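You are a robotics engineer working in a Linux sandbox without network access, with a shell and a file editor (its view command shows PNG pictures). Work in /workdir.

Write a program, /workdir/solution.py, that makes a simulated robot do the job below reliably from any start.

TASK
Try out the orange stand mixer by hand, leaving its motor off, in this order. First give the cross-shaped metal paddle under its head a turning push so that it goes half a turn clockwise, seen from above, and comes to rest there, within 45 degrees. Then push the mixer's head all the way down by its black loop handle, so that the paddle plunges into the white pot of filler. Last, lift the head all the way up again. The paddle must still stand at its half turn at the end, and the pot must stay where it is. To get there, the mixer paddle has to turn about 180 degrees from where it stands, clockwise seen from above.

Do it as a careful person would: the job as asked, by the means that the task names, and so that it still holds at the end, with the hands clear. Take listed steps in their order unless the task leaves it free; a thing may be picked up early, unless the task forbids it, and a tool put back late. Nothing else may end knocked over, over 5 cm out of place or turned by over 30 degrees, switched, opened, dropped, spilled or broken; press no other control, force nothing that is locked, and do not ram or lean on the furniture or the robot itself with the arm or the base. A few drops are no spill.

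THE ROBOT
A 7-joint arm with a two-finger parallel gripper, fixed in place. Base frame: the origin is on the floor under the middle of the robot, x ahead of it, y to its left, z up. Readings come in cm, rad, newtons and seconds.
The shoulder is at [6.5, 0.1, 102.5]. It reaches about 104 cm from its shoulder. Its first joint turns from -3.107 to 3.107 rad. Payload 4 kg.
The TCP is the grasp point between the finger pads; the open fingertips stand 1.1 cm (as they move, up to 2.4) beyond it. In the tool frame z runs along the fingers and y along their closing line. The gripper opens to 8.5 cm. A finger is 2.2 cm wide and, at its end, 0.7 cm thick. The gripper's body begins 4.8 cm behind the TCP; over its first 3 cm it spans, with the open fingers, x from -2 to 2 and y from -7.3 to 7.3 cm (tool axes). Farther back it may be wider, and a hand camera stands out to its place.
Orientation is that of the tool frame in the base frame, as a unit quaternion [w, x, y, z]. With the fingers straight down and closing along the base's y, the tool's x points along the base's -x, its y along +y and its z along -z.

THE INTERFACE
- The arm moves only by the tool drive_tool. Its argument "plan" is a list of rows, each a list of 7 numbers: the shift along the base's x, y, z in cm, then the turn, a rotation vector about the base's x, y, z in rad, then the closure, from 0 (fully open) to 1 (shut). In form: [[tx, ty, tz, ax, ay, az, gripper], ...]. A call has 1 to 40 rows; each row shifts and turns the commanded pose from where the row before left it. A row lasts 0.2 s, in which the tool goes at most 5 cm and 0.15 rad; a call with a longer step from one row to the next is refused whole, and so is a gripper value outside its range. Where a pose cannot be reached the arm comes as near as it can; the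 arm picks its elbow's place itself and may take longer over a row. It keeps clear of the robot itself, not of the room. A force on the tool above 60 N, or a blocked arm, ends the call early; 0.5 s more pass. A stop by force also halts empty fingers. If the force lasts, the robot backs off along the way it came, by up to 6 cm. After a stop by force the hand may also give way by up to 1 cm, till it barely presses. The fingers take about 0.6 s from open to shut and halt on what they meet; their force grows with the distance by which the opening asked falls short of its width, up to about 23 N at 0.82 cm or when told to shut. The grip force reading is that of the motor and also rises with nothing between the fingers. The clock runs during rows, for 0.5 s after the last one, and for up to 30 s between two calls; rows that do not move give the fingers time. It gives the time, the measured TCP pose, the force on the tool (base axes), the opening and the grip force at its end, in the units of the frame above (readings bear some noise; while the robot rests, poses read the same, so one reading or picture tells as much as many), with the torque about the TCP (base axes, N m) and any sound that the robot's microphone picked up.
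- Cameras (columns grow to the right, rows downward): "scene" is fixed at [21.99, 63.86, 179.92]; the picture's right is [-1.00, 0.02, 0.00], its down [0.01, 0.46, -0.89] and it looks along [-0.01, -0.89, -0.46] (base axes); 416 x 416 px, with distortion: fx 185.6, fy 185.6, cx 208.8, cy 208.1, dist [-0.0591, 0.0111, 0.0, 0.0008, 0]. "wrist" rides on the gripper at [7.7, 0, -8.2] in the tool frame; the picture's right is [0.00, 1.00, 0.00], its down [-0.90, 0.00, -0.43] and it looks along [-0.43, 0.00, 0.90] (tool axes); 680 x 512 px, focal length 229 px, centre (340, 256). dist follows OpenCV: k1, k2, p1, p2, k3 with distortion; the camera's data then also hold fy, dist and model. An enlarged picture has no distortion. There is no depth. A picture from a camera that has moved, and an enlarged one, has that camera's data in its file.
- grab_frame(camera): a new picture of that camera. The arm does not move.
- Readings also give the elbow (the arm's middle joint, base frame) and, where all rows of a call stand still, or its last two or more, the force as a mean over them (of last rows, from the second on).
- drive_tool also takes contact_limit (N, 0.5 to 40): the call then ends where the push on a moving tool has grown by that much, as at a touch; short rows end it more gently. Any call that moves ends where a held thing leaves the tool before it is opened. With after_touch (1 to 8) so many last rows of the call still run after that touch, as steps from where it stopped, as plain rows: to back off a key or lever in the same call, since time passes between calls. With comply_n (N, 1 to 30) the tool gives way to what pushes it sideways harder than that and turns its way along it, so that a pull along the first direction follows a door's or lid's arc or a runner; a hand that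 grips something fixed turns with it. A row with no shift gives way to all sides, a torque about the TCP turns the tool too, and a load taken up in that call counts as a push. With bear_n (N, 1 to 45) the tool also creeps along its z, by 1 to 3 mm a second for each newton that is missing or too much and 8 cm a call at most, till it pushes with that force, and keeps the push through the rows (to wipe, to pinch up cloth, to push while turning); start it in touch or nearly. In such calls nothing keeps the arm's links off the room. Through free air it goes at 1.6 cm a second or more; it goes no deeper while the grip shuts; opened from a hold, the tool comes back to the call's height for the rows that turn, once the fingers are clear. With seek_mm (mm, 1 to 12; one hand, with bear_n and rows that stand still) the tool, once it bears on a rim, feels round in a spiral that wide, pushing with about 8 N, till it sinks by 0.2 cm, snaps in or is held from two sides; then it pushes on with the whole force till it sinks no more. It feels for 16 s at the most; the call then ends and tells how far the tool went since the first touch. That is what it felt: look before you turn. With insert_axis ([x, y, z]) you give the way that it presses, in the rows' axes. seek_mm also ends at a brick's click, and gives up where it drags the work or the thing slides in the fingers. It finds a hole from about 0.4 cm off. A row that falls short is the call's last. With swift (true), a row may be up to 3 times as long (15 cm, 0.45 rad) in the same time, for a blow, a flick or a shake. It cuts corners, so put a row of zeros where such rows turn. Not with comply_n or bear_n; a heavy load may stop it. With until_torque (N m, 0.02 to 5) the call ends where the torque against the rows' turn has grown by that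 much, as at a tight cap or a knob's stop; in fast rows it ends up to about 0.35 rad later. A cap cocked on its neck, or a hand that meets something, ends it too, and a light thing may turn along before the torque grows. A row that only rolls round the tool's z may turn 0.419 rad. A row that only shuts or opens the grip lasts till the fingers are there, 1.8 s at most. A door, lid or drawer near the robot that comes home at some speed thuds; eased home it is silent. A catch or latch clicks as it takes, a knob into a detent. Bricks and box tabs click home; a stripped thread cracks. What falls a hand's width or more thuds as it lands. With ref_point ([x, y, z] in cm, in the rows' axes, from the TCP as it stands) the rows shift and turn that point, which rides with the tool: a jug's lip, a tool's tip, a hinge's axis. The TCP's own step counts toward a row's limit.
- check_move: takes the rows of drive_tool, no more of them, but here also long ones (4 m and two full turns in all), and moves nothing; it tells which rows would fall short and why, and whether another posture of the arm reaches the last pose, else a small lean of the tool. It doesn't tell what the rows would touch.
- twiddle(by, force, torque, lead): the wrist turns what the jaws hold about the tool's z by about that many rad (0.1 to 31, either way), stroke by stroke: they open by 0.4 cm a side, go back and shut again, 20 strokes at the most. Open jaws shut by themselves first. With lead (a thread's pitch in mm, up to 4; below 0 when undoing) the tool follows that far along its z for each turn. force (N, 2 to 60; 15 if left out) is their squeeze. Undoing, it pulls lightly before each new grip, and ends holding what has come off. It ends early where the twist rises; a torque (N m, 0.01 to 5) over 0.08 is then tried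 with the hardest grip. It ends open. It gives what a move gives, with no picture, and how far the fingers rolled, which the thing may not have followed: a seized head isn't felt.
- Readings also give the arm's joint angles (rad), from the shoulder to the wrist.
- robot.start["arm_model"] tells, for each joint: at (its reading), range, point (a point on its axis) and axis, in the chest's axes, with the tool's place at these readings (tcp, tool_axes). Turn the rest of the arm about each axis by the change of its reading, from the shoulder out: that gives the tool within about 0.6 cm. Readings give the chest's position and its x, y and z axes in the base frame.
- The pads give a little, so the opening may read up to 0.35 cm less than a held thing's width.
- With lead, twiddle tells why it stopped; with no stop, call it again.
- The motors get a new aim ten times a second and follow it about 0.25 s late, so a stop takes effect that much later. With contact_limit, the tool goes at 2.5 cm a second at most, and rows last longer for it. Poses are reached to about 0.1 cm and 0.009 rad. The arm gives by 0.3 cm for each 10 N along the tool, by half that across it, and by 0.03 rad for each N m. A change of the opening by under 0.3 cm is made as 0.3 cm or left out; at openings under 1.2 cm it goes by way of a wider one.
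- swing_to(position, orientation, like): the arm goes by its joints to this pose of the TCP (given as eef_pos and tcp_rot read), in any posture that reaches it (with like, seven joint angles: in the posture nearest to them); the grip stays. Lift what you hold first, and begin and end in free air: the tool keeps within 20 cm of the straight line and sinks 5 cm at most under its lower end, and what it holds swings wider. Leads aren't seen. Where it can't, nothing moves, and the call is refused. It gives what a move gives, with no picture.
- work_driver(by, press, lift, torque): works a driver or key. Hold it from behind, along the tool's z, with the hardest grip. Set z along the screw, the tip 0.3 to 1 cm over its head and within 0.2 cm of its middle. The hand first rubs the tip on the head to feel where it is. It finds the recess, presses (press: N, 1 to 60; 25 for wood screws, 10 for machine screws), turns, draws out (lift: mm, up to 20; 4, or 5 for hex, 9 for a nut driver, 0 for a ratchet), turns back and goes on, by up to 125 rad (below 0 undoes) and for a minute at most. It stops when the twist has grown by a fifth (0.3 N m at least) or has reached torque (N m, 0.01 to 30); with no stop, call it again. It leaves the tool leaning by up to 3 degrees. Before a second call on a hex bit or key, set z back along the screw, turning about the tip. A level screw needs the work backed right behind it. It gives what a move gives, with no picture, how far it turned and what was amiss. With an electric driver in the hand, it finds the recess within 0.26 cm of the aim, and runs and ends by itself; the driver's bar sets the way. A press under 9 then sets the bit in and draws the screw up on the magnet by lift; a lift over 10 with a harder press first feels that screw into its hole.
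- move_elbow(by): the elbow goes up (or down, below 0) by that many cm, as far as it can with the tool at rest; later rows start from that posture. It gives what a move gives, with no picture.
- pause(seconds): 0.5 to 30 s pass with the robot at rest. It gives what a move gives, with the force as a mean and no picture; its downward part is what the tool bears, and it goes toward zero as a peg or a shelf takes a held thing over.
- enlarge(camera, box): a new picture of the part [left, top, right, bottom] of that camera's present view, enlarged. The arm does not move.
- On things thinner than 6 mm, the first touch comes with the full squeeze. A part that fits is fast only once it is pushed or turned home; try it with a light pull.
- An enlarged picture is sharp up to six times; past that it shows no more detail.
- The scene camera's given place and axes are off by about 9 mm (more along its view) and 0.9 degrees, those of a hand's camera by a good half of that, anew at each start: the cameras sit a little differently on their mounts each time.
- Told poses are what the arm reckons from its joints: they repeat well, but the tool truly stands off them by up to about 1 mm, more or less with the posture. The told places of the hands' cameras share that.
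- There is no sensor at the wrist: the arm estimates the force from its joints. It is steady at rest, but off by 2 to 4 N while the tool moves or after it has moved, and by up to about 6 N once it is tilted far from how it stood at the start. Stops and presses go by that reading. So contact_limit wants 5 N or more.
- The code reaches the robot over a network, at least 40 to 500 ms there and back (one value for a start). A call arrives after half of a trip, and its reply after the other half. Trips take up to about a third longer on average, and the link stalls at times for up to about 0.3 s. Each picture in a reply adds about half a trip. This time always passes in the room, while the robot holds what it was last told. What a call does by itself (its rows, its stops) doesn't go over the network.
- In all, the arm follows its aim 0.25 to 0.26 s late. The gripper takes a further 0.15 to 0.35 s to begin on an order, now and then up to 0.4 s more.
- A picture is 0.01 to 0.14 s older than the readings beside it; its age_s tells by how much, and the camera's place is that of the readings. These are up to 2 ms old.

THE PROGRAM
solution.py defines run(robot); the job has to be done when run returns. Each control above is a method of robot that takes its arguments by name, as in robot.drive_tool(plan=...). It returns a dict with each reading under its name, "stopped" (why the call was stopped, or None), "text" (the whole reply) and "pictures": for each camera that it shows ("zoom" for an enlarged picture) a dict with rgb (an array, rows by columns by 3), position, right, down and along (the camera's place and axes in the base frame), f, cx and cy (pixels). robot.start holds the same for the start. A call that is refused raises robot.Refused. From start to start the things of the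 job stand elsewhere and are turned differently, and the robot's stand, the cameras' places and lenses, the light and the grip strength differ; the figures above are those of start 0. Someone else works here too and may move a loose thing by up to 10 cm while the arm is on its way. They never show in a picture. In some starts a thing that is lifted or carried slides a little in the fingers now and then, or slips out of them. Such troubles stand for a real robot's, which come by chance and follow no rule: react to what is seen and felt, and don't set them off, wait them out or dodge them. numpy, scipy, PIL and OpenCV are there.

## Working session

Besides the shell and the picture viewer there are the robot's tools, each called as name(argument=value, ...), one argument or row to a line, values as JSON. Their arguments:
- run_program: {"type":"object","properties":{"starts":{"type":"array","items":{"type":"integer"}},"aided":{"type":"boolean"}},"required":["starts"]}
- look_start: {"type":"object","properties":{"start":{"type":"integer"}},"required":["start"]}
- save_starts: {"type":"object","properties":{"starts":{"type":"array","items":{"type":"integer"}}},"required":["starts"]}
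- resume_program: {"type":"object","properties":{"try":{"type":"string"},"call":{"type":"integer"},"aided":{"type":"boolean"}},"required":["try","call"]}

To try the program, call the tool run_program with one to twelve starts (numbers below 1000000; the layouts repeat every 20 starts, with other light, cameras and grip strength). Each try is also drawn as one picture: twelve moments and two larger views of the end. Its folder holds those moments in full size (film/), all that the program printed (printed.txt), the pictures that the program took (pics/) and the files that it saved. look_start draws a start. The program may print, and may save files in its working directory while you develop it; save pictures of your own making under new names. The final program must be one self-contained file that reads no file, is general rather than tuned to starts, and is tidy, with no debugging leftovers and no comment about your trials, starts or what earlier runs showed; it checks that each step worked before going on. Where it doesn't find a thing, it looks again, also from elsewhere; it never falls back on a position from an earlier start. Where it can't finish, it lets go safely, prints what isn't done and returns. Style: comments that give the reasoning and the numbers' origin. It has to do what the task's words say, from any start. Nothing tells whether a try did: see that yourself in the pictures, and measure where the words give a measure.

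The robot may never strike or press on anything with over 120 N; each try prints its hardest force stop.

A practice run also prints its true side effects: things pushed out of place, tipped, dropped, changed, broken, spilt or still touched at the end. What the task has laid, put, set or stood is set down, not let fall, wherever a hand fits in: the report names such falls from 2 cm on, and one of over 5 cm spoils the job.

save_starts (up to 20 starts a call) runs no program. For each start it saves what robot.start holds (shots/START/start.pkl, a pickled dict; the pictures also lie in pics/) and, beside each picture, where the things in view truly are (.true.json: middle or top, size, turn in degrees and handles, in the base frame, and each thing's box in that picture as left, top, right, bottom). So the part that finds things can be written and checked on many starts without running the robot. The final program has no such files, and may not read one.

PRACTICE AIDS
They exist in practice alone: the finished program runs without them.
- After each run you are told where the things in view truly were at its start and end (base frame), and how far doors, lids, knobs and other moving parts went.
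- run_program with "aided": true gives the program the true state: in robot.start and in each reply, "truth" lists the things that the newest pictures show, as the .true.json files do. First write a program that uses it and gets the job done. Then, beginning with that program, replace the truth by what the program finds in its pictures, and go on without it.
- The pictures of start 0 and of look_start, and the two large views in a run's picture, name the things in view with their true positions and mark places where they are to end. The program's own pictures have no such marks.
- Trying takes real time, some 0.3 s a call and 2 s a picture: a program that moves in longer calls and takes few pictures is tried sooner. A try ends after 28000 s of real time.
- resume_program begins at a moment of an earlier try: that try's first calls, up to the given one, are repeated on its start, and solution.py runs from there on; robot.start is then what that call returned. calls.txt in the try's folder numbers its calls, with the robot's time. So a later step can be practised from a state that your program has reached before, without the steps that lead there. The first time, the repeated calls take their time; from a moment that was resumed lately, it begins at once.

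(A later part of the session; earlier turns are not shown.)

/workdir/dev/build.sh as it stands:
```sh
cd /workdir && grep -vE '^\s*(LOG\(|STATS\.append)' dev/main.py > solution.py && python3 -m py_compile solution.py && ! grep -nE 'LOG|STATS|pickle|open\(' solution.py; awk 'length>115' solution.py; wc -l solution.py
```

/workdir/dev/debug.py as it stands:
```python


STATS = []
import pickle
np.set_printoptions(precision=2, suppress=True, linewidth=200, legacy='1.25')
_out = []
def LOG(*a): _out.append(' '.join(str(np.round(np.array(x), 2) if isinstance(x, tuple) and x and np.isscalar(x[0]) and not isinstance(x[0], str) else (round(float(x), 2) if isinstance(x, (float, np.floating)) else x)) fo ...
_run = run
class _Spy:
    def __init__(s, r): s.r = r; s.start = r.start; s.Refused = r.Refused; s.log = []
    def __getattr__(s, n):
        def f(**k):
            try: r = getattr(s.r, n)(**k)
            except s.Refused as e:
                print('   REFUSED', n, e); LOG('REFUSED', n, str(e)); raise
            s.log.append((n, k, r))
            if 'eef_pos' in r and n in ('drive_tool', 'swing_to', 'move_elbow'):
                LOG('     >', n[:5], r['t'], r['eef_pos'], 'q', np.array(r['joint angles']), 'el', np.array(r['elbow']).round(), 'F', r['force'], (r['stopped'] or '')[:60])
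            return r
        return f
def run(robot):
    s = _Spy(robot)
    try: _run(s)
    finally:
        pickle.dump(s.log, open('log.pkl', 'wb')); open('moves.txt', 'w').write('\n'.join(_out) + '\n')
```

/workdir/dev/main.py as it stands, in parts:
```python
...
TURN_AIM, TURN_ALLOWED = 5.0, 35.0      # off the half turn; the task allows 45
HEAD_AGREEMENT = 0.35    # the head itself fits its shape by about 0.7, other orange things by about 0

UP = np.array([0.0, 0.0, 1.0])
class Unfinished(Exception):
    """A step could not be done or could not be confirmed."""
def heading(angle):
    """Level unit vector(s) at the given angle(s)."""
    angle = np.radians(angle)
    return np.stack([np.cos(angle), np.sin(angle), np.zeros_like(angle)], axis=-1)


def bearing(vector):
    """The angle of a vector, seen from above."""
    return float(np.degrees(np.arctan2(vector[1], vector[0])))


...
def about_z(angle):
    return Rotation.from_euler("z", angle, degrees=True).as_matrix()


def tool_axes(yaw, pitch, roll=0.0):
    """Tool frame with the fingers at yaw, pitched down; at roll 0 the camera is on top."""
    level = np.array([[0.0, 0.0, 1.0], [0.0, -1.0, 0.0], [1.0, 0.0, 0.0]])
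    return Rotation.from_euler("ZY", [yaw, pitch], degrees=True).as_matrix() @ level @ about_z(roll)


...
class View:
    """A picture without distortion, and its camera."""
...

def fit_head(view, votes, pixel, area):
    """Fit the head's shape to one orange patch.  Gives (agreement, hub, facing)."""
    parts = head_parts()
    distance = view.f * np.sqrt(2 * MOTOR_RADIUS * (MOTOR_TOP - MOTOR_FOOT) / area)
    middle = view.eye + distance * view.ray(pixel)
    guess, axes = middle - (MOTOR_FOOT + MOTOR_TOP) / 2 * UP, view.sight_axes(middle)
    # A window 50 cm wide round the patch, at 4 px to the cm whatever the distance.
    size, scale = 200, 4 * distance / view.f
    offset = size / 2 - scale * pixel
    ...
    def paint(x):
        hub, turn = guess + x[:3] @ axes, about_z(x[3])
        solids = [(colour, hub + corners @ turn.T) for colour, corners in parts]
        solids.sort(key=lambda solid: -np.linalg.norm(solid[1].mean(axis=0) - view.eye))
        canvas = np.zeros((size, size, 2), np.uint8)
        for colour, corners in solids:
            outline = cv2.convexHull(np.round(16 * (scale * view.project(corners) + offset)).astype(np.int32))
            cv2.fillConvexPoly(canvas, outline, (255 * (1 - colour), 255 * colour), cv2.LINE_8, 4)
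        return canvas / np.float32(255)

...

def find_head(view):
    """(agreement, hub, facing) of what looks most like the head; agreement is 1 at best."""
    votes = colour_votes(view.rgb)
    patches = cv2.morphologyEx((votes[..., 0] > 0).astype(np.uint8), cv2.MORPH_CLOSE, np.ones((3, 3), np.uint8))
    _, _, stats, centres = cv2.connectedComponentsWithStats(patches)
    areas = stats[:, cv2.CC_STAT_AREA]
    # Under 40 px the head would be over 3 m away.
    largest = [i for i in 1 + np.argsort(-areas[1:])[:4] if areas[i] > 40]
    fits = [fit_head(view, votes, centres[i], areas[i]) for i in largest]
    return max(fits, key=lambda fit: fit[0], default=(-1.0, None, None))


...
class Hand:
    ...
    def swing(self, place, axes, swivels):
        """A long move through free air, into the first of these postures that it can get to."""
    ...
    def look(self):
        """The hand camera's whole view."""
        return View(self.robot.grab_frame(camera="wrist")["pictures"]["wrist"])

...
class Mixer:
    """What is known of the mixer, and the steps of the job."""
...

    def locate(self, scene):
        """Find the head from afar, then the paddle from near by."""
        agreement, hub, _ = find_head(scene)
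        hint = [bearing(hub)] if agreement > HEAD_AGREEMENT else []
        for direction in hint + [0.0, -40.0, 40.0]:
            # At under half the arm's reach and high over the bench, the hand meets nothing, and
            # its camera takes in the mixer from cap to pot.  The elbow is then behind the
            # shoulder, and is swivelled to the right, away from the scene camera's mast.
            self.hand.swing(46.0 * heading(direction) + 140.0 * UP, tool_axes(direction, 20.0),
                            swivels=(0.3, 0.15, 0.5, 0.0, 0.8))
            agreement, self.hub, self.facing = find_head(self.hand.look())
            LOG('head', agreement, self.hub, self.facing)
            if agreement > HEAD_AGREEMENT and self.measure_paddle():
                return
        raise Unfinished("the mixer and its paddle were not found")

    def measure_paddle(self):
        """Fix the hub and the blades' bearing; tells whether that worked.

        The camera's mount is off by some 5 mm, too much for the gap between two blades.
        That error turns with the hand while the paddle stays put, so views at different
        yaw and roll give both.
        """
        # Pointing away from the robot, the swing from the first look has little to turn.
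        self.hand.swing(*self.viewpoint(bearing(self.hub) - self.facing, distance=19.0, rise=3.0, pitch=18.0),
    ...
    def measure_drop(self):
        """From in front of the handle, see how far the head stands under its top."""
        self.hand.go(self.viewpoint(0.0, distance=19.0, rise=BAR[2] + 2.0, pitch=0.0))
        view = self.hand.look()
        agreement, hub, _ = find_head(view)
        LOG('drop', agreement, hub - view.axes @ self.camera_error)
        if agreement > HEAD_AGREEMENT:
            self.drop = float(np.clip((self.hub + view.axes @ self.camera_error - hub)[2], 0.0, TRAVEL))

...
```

View /workdir/dev/sheet_final.png

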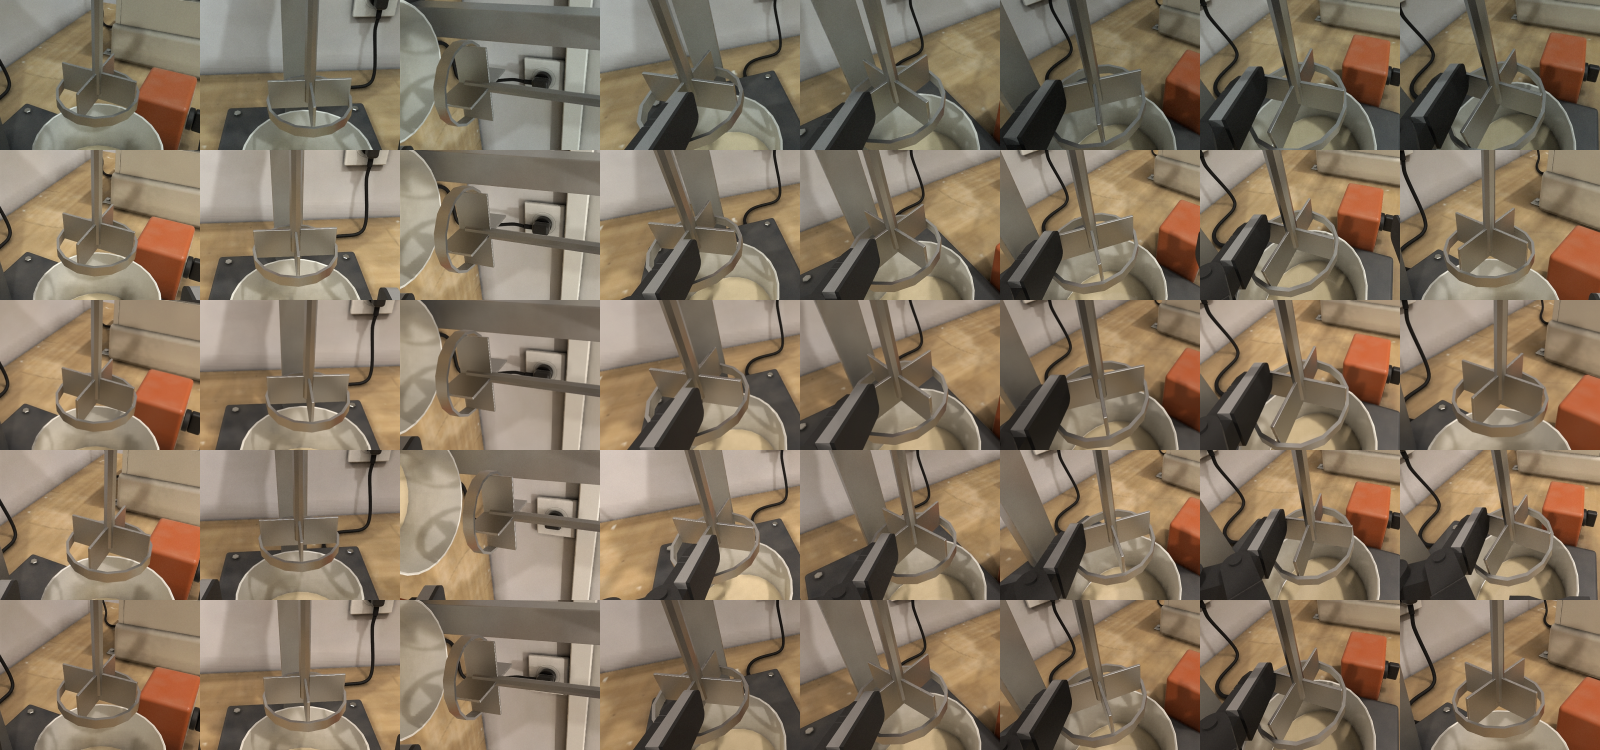

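View /workdir/runs/012_start289/film.png

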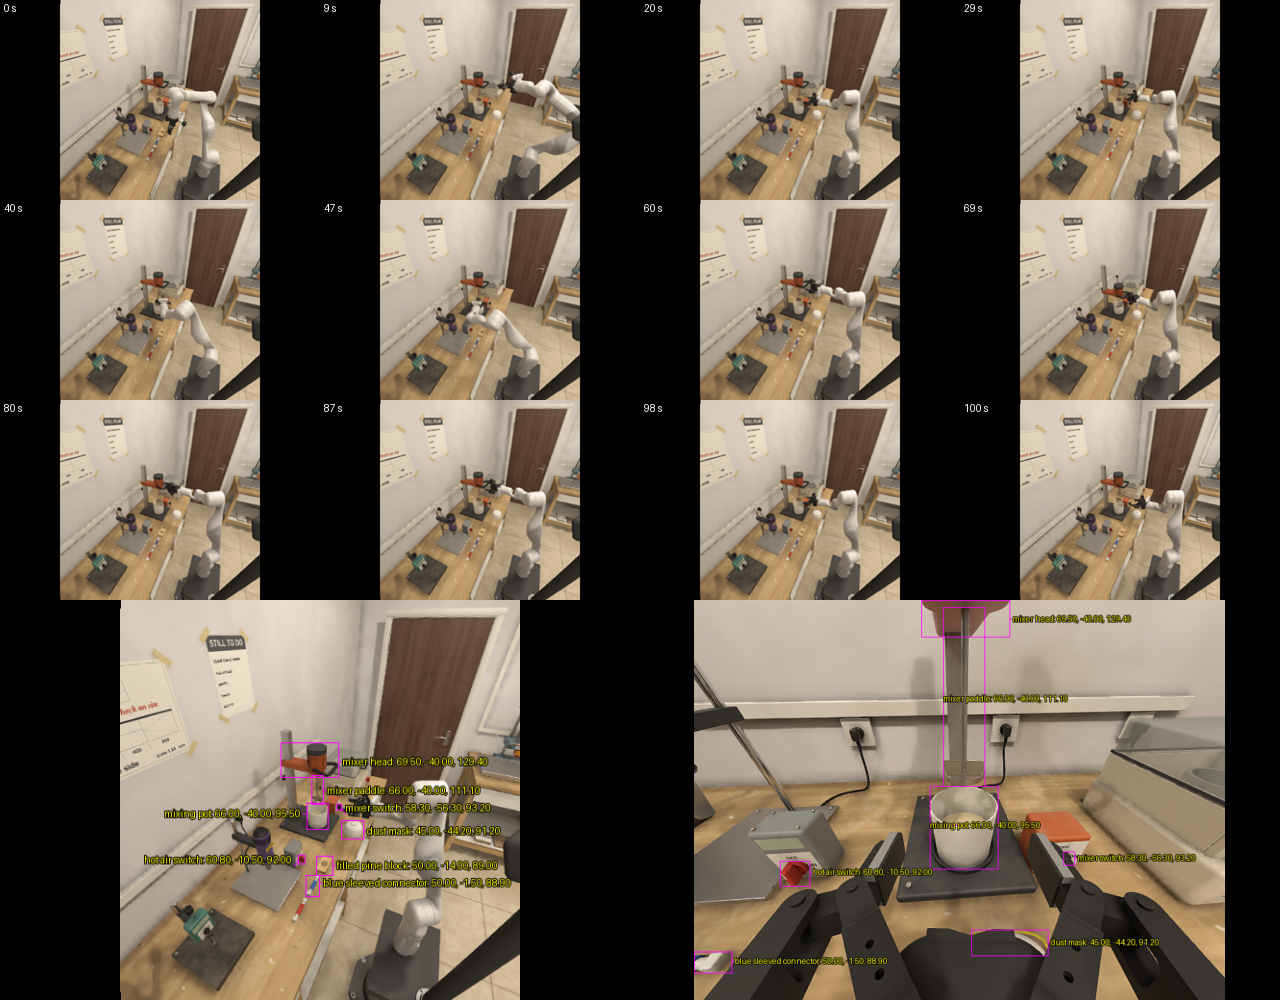

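```bash
cd /workdir && cat > dev/t14.py <<'E'
exec(open('dev/main.py').read()); import glob,sys,json
STATS=[]; np.set_printoptions(precision=2,suppress=True,linewidth=200)
def load(f):
    j=json.load(open(f[:-4]+'.json')); j['rgb']=cv2.imread(f)[...,::-1].copy(); return j
if __name__=='__main__':
  for d in sorted(glob.glob(f'runs/{sys.argv[1]}_start*')):
    out=[]
    for f in sorted(glob.glob(d+'/pics/*scene.png'))+sorted(glob.glob(d+'/pics/*wrist.png'))[1:]:
        a,h,fa=find_head(View(load(f))); out.append('%s %.2f %s %s'%(f[-13:-8],a,None if h is None else h.round(),None if fa is None else round(fa)))
    print(d[9:],' | '.join(out))
E
cat runs/012_start268/pics/000_scene.json | head -c 700; echo; python3 dev/t14.py 012; python3 - <<'E'
import cv2,numpy as np,glob
F=sorted(glob.glob('/workdir/runs/012_start268/pics/*wrist.png'))
ims=[cv2.resize(cv2.imread('/workdir/runs/012_start268/pics/000_scene.png'),(512,512))]+[cv2.imread(f) for f in F[1:3]]
cv2.imwrite('/workdir/dev/sheet_268.png',np.hstack(ims))
E
```

```text
{"position": [22.88, 64.19, 180.04], "right": [-0.6733, -0.7394, 0.0], "down": [-0.2662, 0.2424, -0.9329], "along": [0.6898, -0.6281, -0.36], "f": 183.8, "cx": 208.8, "cy": 208.1, "fy": 183.8, "dist": [-0.0591, 0.0111, 0.0, 0.0008, 0], "model": "radial", "age_s": 0.035}
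start100 000_s 0.70 [ 71. -35. 109.] 3 | 003_w 0.69 [ 71. -34. 109.] -3 | 051_w 0.77 [ 70. -34. 109.] 1
start121 000_s 0.67 [ 72. -29. 107.] 2 | 003_w 0.71 [ 71. -30. 109.] -3 | 049_w 0.77 [ 70. -31. 109.] -2
start142 000_s 0.67 [ 74. -43. 107.] -2 | 003_w 0.67 [ 71. -40. 108.] -4 | 049_w 0.74 [ 72. -40. 108.] 0
start163 000_s 0.65 [ 67. -40. 106.] 0 | 003_w 0.71 [ 67. -35. 109.] -3 | 049_w 0.71 [ 67. -35. 109.] -1
start184 000_s 0.62 [ 74. -47. 106.] 0 | 003_w 0.67 [ 71. -39. 109.] -4 | 051_w 0.77 [ 71. -39. 109.] 0
start205 000_s 0.66 [ 80. -34. 107.] -2 | 003_w 0.69 [ 77. -30. 108.] -4 | 049_w 0.74 [ 77. -30. 108.] 0
start226 000_s 0.78 [ 71. -37. 108.] 2 | 003_w 0.70 [ 71. -35. 109.] -6 | 050_w 0.76 [ 71. -35. 109.] -2
start247 000_s 0.65 [ 77. -32. 109.] -1 | 003_w 0.67 [ 76. -30. 109.] -4 | 049_w 0.74 [ 76. -30. 109.] 0
start268 000_s 0.33 [ 67. -45. 107.] -61 | 003_w 0.08 [ 72. -48. 106.] -98 | 006_w 0.67 [ 66. -39. 110.] -4 | 053_w 0.74 [ 66. -40. 110.] 0
start289 000_s 0.65 [ 66. -44. 107.] -1 | 003_w 0.68 [ 67. -41. 108.] -4 | 051_w 0.75 [ 67. -41. 109.] -2
start310 000_s 0.62 [ 73. -33. 105.] -1 | 003_w 0.70 [ 71. -30. 108.] -4 | 049_w 0.74 [ 71. -30. 108.] -1
start331 000_s 0.63 [ 77. -32. 106.] -2 | 003_w 0.66 [ 76. -30. 109.] -3 | 049_w 0.76 [ 76. -30. 109.] 1
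```

View /workdir/dev/sheet_268.png

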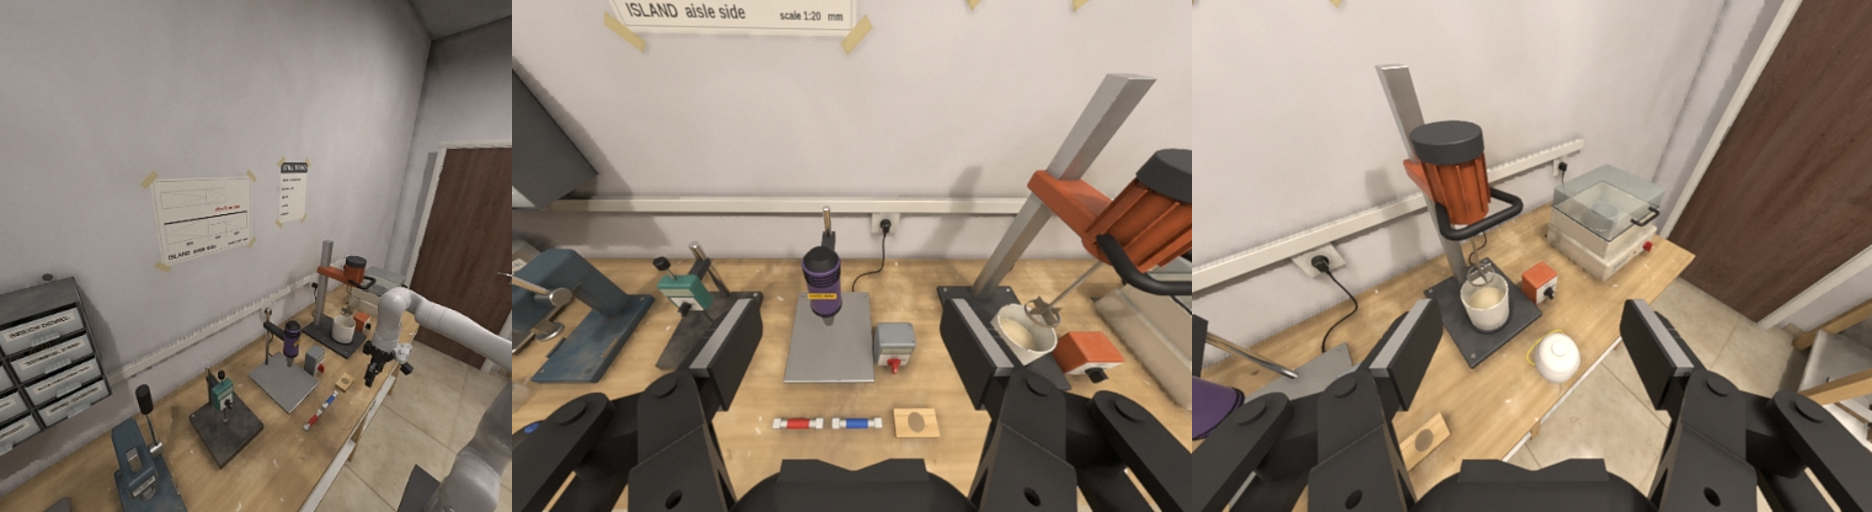

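```bash
cd /workdir && cat > dev/t15.py <<'E'
__name__='x'; exec(open('dev/t14.py').read())
import inspect,re
src=open('dev/main.py').read(); f=src[src.index('def fit_head'):src.index('def find_head')]
exec(f.replace('def fit_head','def fit_forced').replace('about_z(x[3])','about_z(FORCED)'))
_fit=fit_head
for d in sorted(glob.glob('runs/012_start*'))[::2]:
    v=View(load(sorted(glob.glob(d+'/pics/*wrist.png'))[-2])); out=[]
    fit_head=fit_forced
    for FORCED in (-90,-60,-40,-20,0,20,40): out.append(round(find_head(v)[0],2))
    print(d[9:],out)
# degraded pictures
fit_head=_fit; rng=np.random.default_rng(0)
def spoil(p,gain,cast,blur,noise):
    p=dict(p); x=p['rgb'].astype(np.float32)*gain*np.array(cast)
    if blur: x=cv2.GaussianBlur(x,(0,0),blur)
    p['rgb']=np.clip(x+rng.normal(0,noise,x.shape),0,255).astype(np.uint8); return p
for kw in ((.55,(1,1,1),0,3),(1.4,(1,1,1),0,3),(1,(1.12,1,.85),1,5),(1,(.88,1,1.15),1,5)):
    print(kw,[(round(a,2),round(fa)) for a,h,fa in (find_head(View(spoil(load(sorted(glob.glob(d+'/pics/*wrist.png'))[-2]),*kw))) for d in sorted(glob.glob('runs/012_start*'))[::2])])
E
python3 dev/t15.py
```

```text
start100 [0.22, 0.35, 0.4, 0.53, 0.68, 0.39, 0.31]
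start142 [0.28, 0.4, 0.42, 0.54, 0.68, 0.44, 0.32]
start184 [0.24, 0.36, 0.42, 0.55, 0.68, 0.36, 0.33]
start226 [0.27, 0.34, 0.43, 0.58, 0.69, 0.39, 0.33]
start268 [0.26, 0.33, 0.36, 0.47, 0.67, 0.31, 0.3]
start310 [0.28, 0.28, 0.4, 0.5, 0.71, 0.31, 0.09]
(0.55, (1, 1, 1), 0, 3) [(0.66, -5), (0.66, -4), (0.66, -4), (0.69, -6), (0.67, -4), (0.7, -4)]
(1.4, (1, 1, 1), 0, 3) [(0.69, -3), (0.68, -4), (0.61, -3), (0.38, -2), (0.47, -3), (0.56, -2)]
(1, (1.12, 1, 0.85), 1, 5) [(0.69, -3), (0.7, -4), (0.7, -4), (0.66, -5), (0.7, -4), (0.74, -3)]
(1, (0.88, 1, 1.15), 1, 5) [(0.67, -4), (0.67, -4), (0.68, -4), (0.72, -6), (0.69, -4), (0.72, -4)]
```

```bash
cd /workdir && cp solution.py dev/solution_v2.py && python3 - <<'E'
s=open('dev/main.py').read()
def rep(a,b):
    global s
    assert s.count(a)==1,(s.count(a),a)
    s=s.replace(a,b)
rep('''HEAD_AGREEMENT = 0.35    # the head itself fits its shape by about 0.7, other orange things by about 0
''','''# The head agrees with its modelled shape by about 0.7, with that shape turned wrong by
# 0.2 to 0.4; other orange things agree by about 0.
HEAD_LIKELY, HEAD_SURE = 0.2, 0.45
''')
a=s.index("    def locate(self"); b=s.index("    def measure_paddle")
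s=s[:a]+'''    def survey(self, direction):
        """Look for the head in this direction from the robot; gives the agreement."""
        # At under half the arm's reach and high over the bench, the hand meets nothing, and
        # its camera takes in the mixer from cap to pot.  The elbow is then behind the
        # shoulder, and is swivelled to the right, away from the scene camera's mast.
        self.hand.swing(46.0 * heading(direction) + 140.0 * UP, tool_axes(direction, 20.0),
                        swivels=(0.3, 0.15, 0.5, 0.0, 0.8))
        agreement, self.hub, self.facing = find_head(self.hand.look())
        LOG('head', agreement, self.hub, self.facing)
        return agreement

    def locate(self, scene):
        """Find the head from afar, then the paddle from near by."""
        agreement, hub, _ = find_head(scene)
        hint = [bearing(hub)] if agreement > HEAD_LIKELY else []
        for direction in hint + [0.0, -35.0, 35.0]:
            agreement = self.survey(direction)
            if agreement > HEAD_LIKELY and abs(bearing(self.hub) - direction) > 15:
                # That far aside, the picture's edge may cut the head: face it and look again.
                agreement = self.survey(bearing(self.hub))
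            if agreement > HEAD_SURE and self.measure_paddle():
                return
        raise Unfinished("the mixer and its paddle were not found")

'''+s[b:]
rep("if agreement > HEAD_AGREEMENT:","if agreement > HEAD_SURE:")
open('dev/main.py','w').write(s)
E
cat > dev/fault2.py <<'E'

# practice only: blind the scene picture, so that the search has to find the mixer
_locate = Mixer.locate
def _blind_scene(self, scene):
    scene.rgb = np.full_like(scene.rgb, 128); return _locate(self, scene)
Mixer.locate = _blind_scene
E
cat dev/main.py dev/debug.py dev/fault2.py > solution.py; python3 -m py_compile solution.py
```

```text
(no output)
```

run_program(
  starts=[16,11],
  aided=true,
)

```text
start 16: the program ran to its end; ended at 121 s after 46 calls; force stops 0; side effects: none; picture: runs/013_start16/film.png
truly, at the start (base frame, cm): mixer paddle middle [71.0, -35.0, 111.1], turned to 0.0 degrees (shut 0.0, open 360.0); mixer head middle [74.5, -35.0, 129.4], slid to 0.0 (shut 0.0, open 15.0); blue sleeved connector middle [55.0, 3.5, 88.9], turned -90.0 degrees; filled pine block middle [55.0, -9.0, 89.0], turned -90.0 degrees; red sleeved connector middle [55.0, 16.0, 88.9], turned -90.0 degrees; dust mask middle [50.0, -24.5, 91.2], turned -90.0 degrees; hot air switch middle [65.8, -5.5, 92.0], turned to 0.0 degrees (shut 0.0, open 90.0)
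truly, at the end (base frame, cm): mixer paddle middle [71.0, -35.0, 111.1], turned to 182.3 degrees (shut 0.0, open 360.0); mixer head middle [74.5, -35.0, 129.4], slid to 0.0 (shut 0.0, open 15.0); dust mask middle [50.0, -24.5, 91.2], turned -90.0 degrees; mixing pot middle [71.0, -35.0, 95.5], turned 0.0 degrees; mixer switch middle [63.3, -51.3, 93.2], turned to 0.0 degrees (shut 0.0, open 90.0); filled pine block middle [55.0, -9.0, 89.0], turned -90.0 degrees; hot air switch middle [65.8, -5.5, 92.0], turned to 0.0 degrees (shut 0.0, open 90.0); blue sleeved connector middle [55.0, 3.5, 88.9], turned -90.0 degrees
truly, parts that move: mixer paddle turns from 0 (shut) to 360 (open) degrees: 0 at the start, 0 to 182.3 on the way, 182.3 at the end; mixer head slides from 0 (shut) to 150 (open) mm: 0 at the start, 0 to 150 on the way, 0 at the end; hot air switch turns from 0 (shut) to 90 (open) degrees: 0 at the start, 0 to 0 on the way, 0 at the end; mixer switch turns from 0 (shut) to 90 (open) degrees: 0 at the start, 0 to 0 on the way, 0 at the end; shaker cover turns from 0 (shut) to 95 (open) degrees: -0 at the start, -0 to -0 on the way, -0 at the end; fourth finishing bench drawer slides from 0 (shut) to 400 (open) mm: 0 at the start, 0 to 0 on the way, 0 at the end; shaker cradle slides from -15 (shut) to 15 (open) mm: 0 at the start, 0 to 0 on the way, 0 at the end
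Done: the paddle stands 182 degrees clockwise, and the head went down and is up again.

start 11: the program ran to its end; ended at 109 s after 44 calls; force stops 0; side effects: none; picture: runs/013_start11/film.png
truly, at the start (base frame, cm): mixer paddle middle [76.0, -30.0, 111.1], turned to 0.0 degrees (shut 0.0, open 360.0); mixer head middle [79.5, -30.0, 129.4], slid to 0.0 (shut 0.0, open 15.0); blue sleeved connector middle [60.0, 8.5, 88.9], turned -90.0 degrees; filled pine block middle [60.0, -4.0, 89.0], turned -90.0 degrees; red sleeved connector middle [60.0, 21.0, 88.9], turned -90.0 degrees; hot air switch middle [70.8, -0.5, 92.0], turned to 0.0 degrees (shut 0.0, open 90.0)
truly, at the end (base frame, cm): mixer paddle middle [76.0, -30.0, 111.1], turned to 177.7 degrees (shut 0.0, open 360.0); mixer head middle [79.5, -30.0, 129.4], slid to 0.0 (shut 0.0, open 15.0); dust mask middle [55.0, -34.6, 91.2], turned -90.0 degrees; mixing pot middle [76.0, -30.0, 95.5], turned 0.0 degrees; mixer switch middle [68.3, -46.3, 93.2], turned to 0.0 degrees (shut 0.0, open 90.0); filled pine block middle [60.0, -4.0, 89.0], turned -90.0 degrees; hot air switch middle [70.8, -0.5, 92.0], turned to 0.0 degrees (shut 0.0, open 90.0); blue sleeved connector middle [60.0, 8.5, 88.9], turned -90.0 degrees
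truly, parts that move: mixer paddle turns from 0 (shut) to 360 (open) degrees: 0 at the start, 0 to 177.7 on the way, 177.7 at the end; mixer head slides from 0 (shut) to 150 (open) mm: 0 at the start, 0 to 150 on the way, 0 at the end; hot air switch turns from 0 (shut) to 90 (open) degrees: 0 at the start, 0 to 0 on the way, 0 at the end; mixer switch turns from 0 (shut) to 90 (open) degrees: 0 at the start, 0 to 0 on the way, 0 at the end; third finishing bench drawer slides from 0 (shut) to 400 (open) mm: 0 at the start, 0 to 0 on the way, 0 at the end; shaker cover turns from 0 (shut) to 95 (open) degrees: -0 at the start, -0 to -0 on the way, -0 at the end; fourth finishing bench drawer slides from 0 (shut) to 400 (open) mm: 0 at the start, 0 to 0 on the way, 0 at the end; shaker cradle slides from -15 (shut) to 15 (open) mm: 0 at the start, 0 to 0 on the way, 0 at the end
Done: the paddle stands 178 degrees clockwise, and the head went down and is up again.
```

```bash
cd /workdir && grep -hE "^(head|REF)" runs/013_start*/moves.txt; sh dev/build.sh; grep -n "HEAD_AGREEMENT" solution.py; tail -22 solution.py
```

```text
head 0.71 [ 77.48 -29.95 107.56] -1.18
head 0.65 [ 77.07 -29.61 108.28] -4.04
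head 0.71 [ 70.84 -34.44 108.88] -2.23
head 0.73 [ 71.24 -34.6  108.6 ] -3.57
683 solution.py
        self.check_pot()
        self.stand_back()


def run(robot):
    mixer = Mixer(Hand(robot))
    steps = [("find the mixer", lambda: mixer.locate(View(robot.start["pictures"]["scene"]))),
             ("turn the paddle half a turn", mixer.turn_paddle),
             ("push the head down", mixer.plunge),
             ("lift the head", mixer.lift),
             ("confirm the end state", mixer.confirm)]
    for done, (_, step) in enumerate(steps):
        try:
            step()
        except (Unfinished, robot.Refused) as trouble:
            print(f"Stopped: {trouble}. Not done: {', '.join(name for name, _ in steps[done:])}.")
            try:
                mixer.let_go()
            except (Unfinished, robot.Refused) as trouble:
                print(f"The hand could not draw back: {trouble}.")
            return
    print(f"Done: the paddle stands {mixer.turned:.0f} degrees clockwise, and the head went down and is up again.")
```

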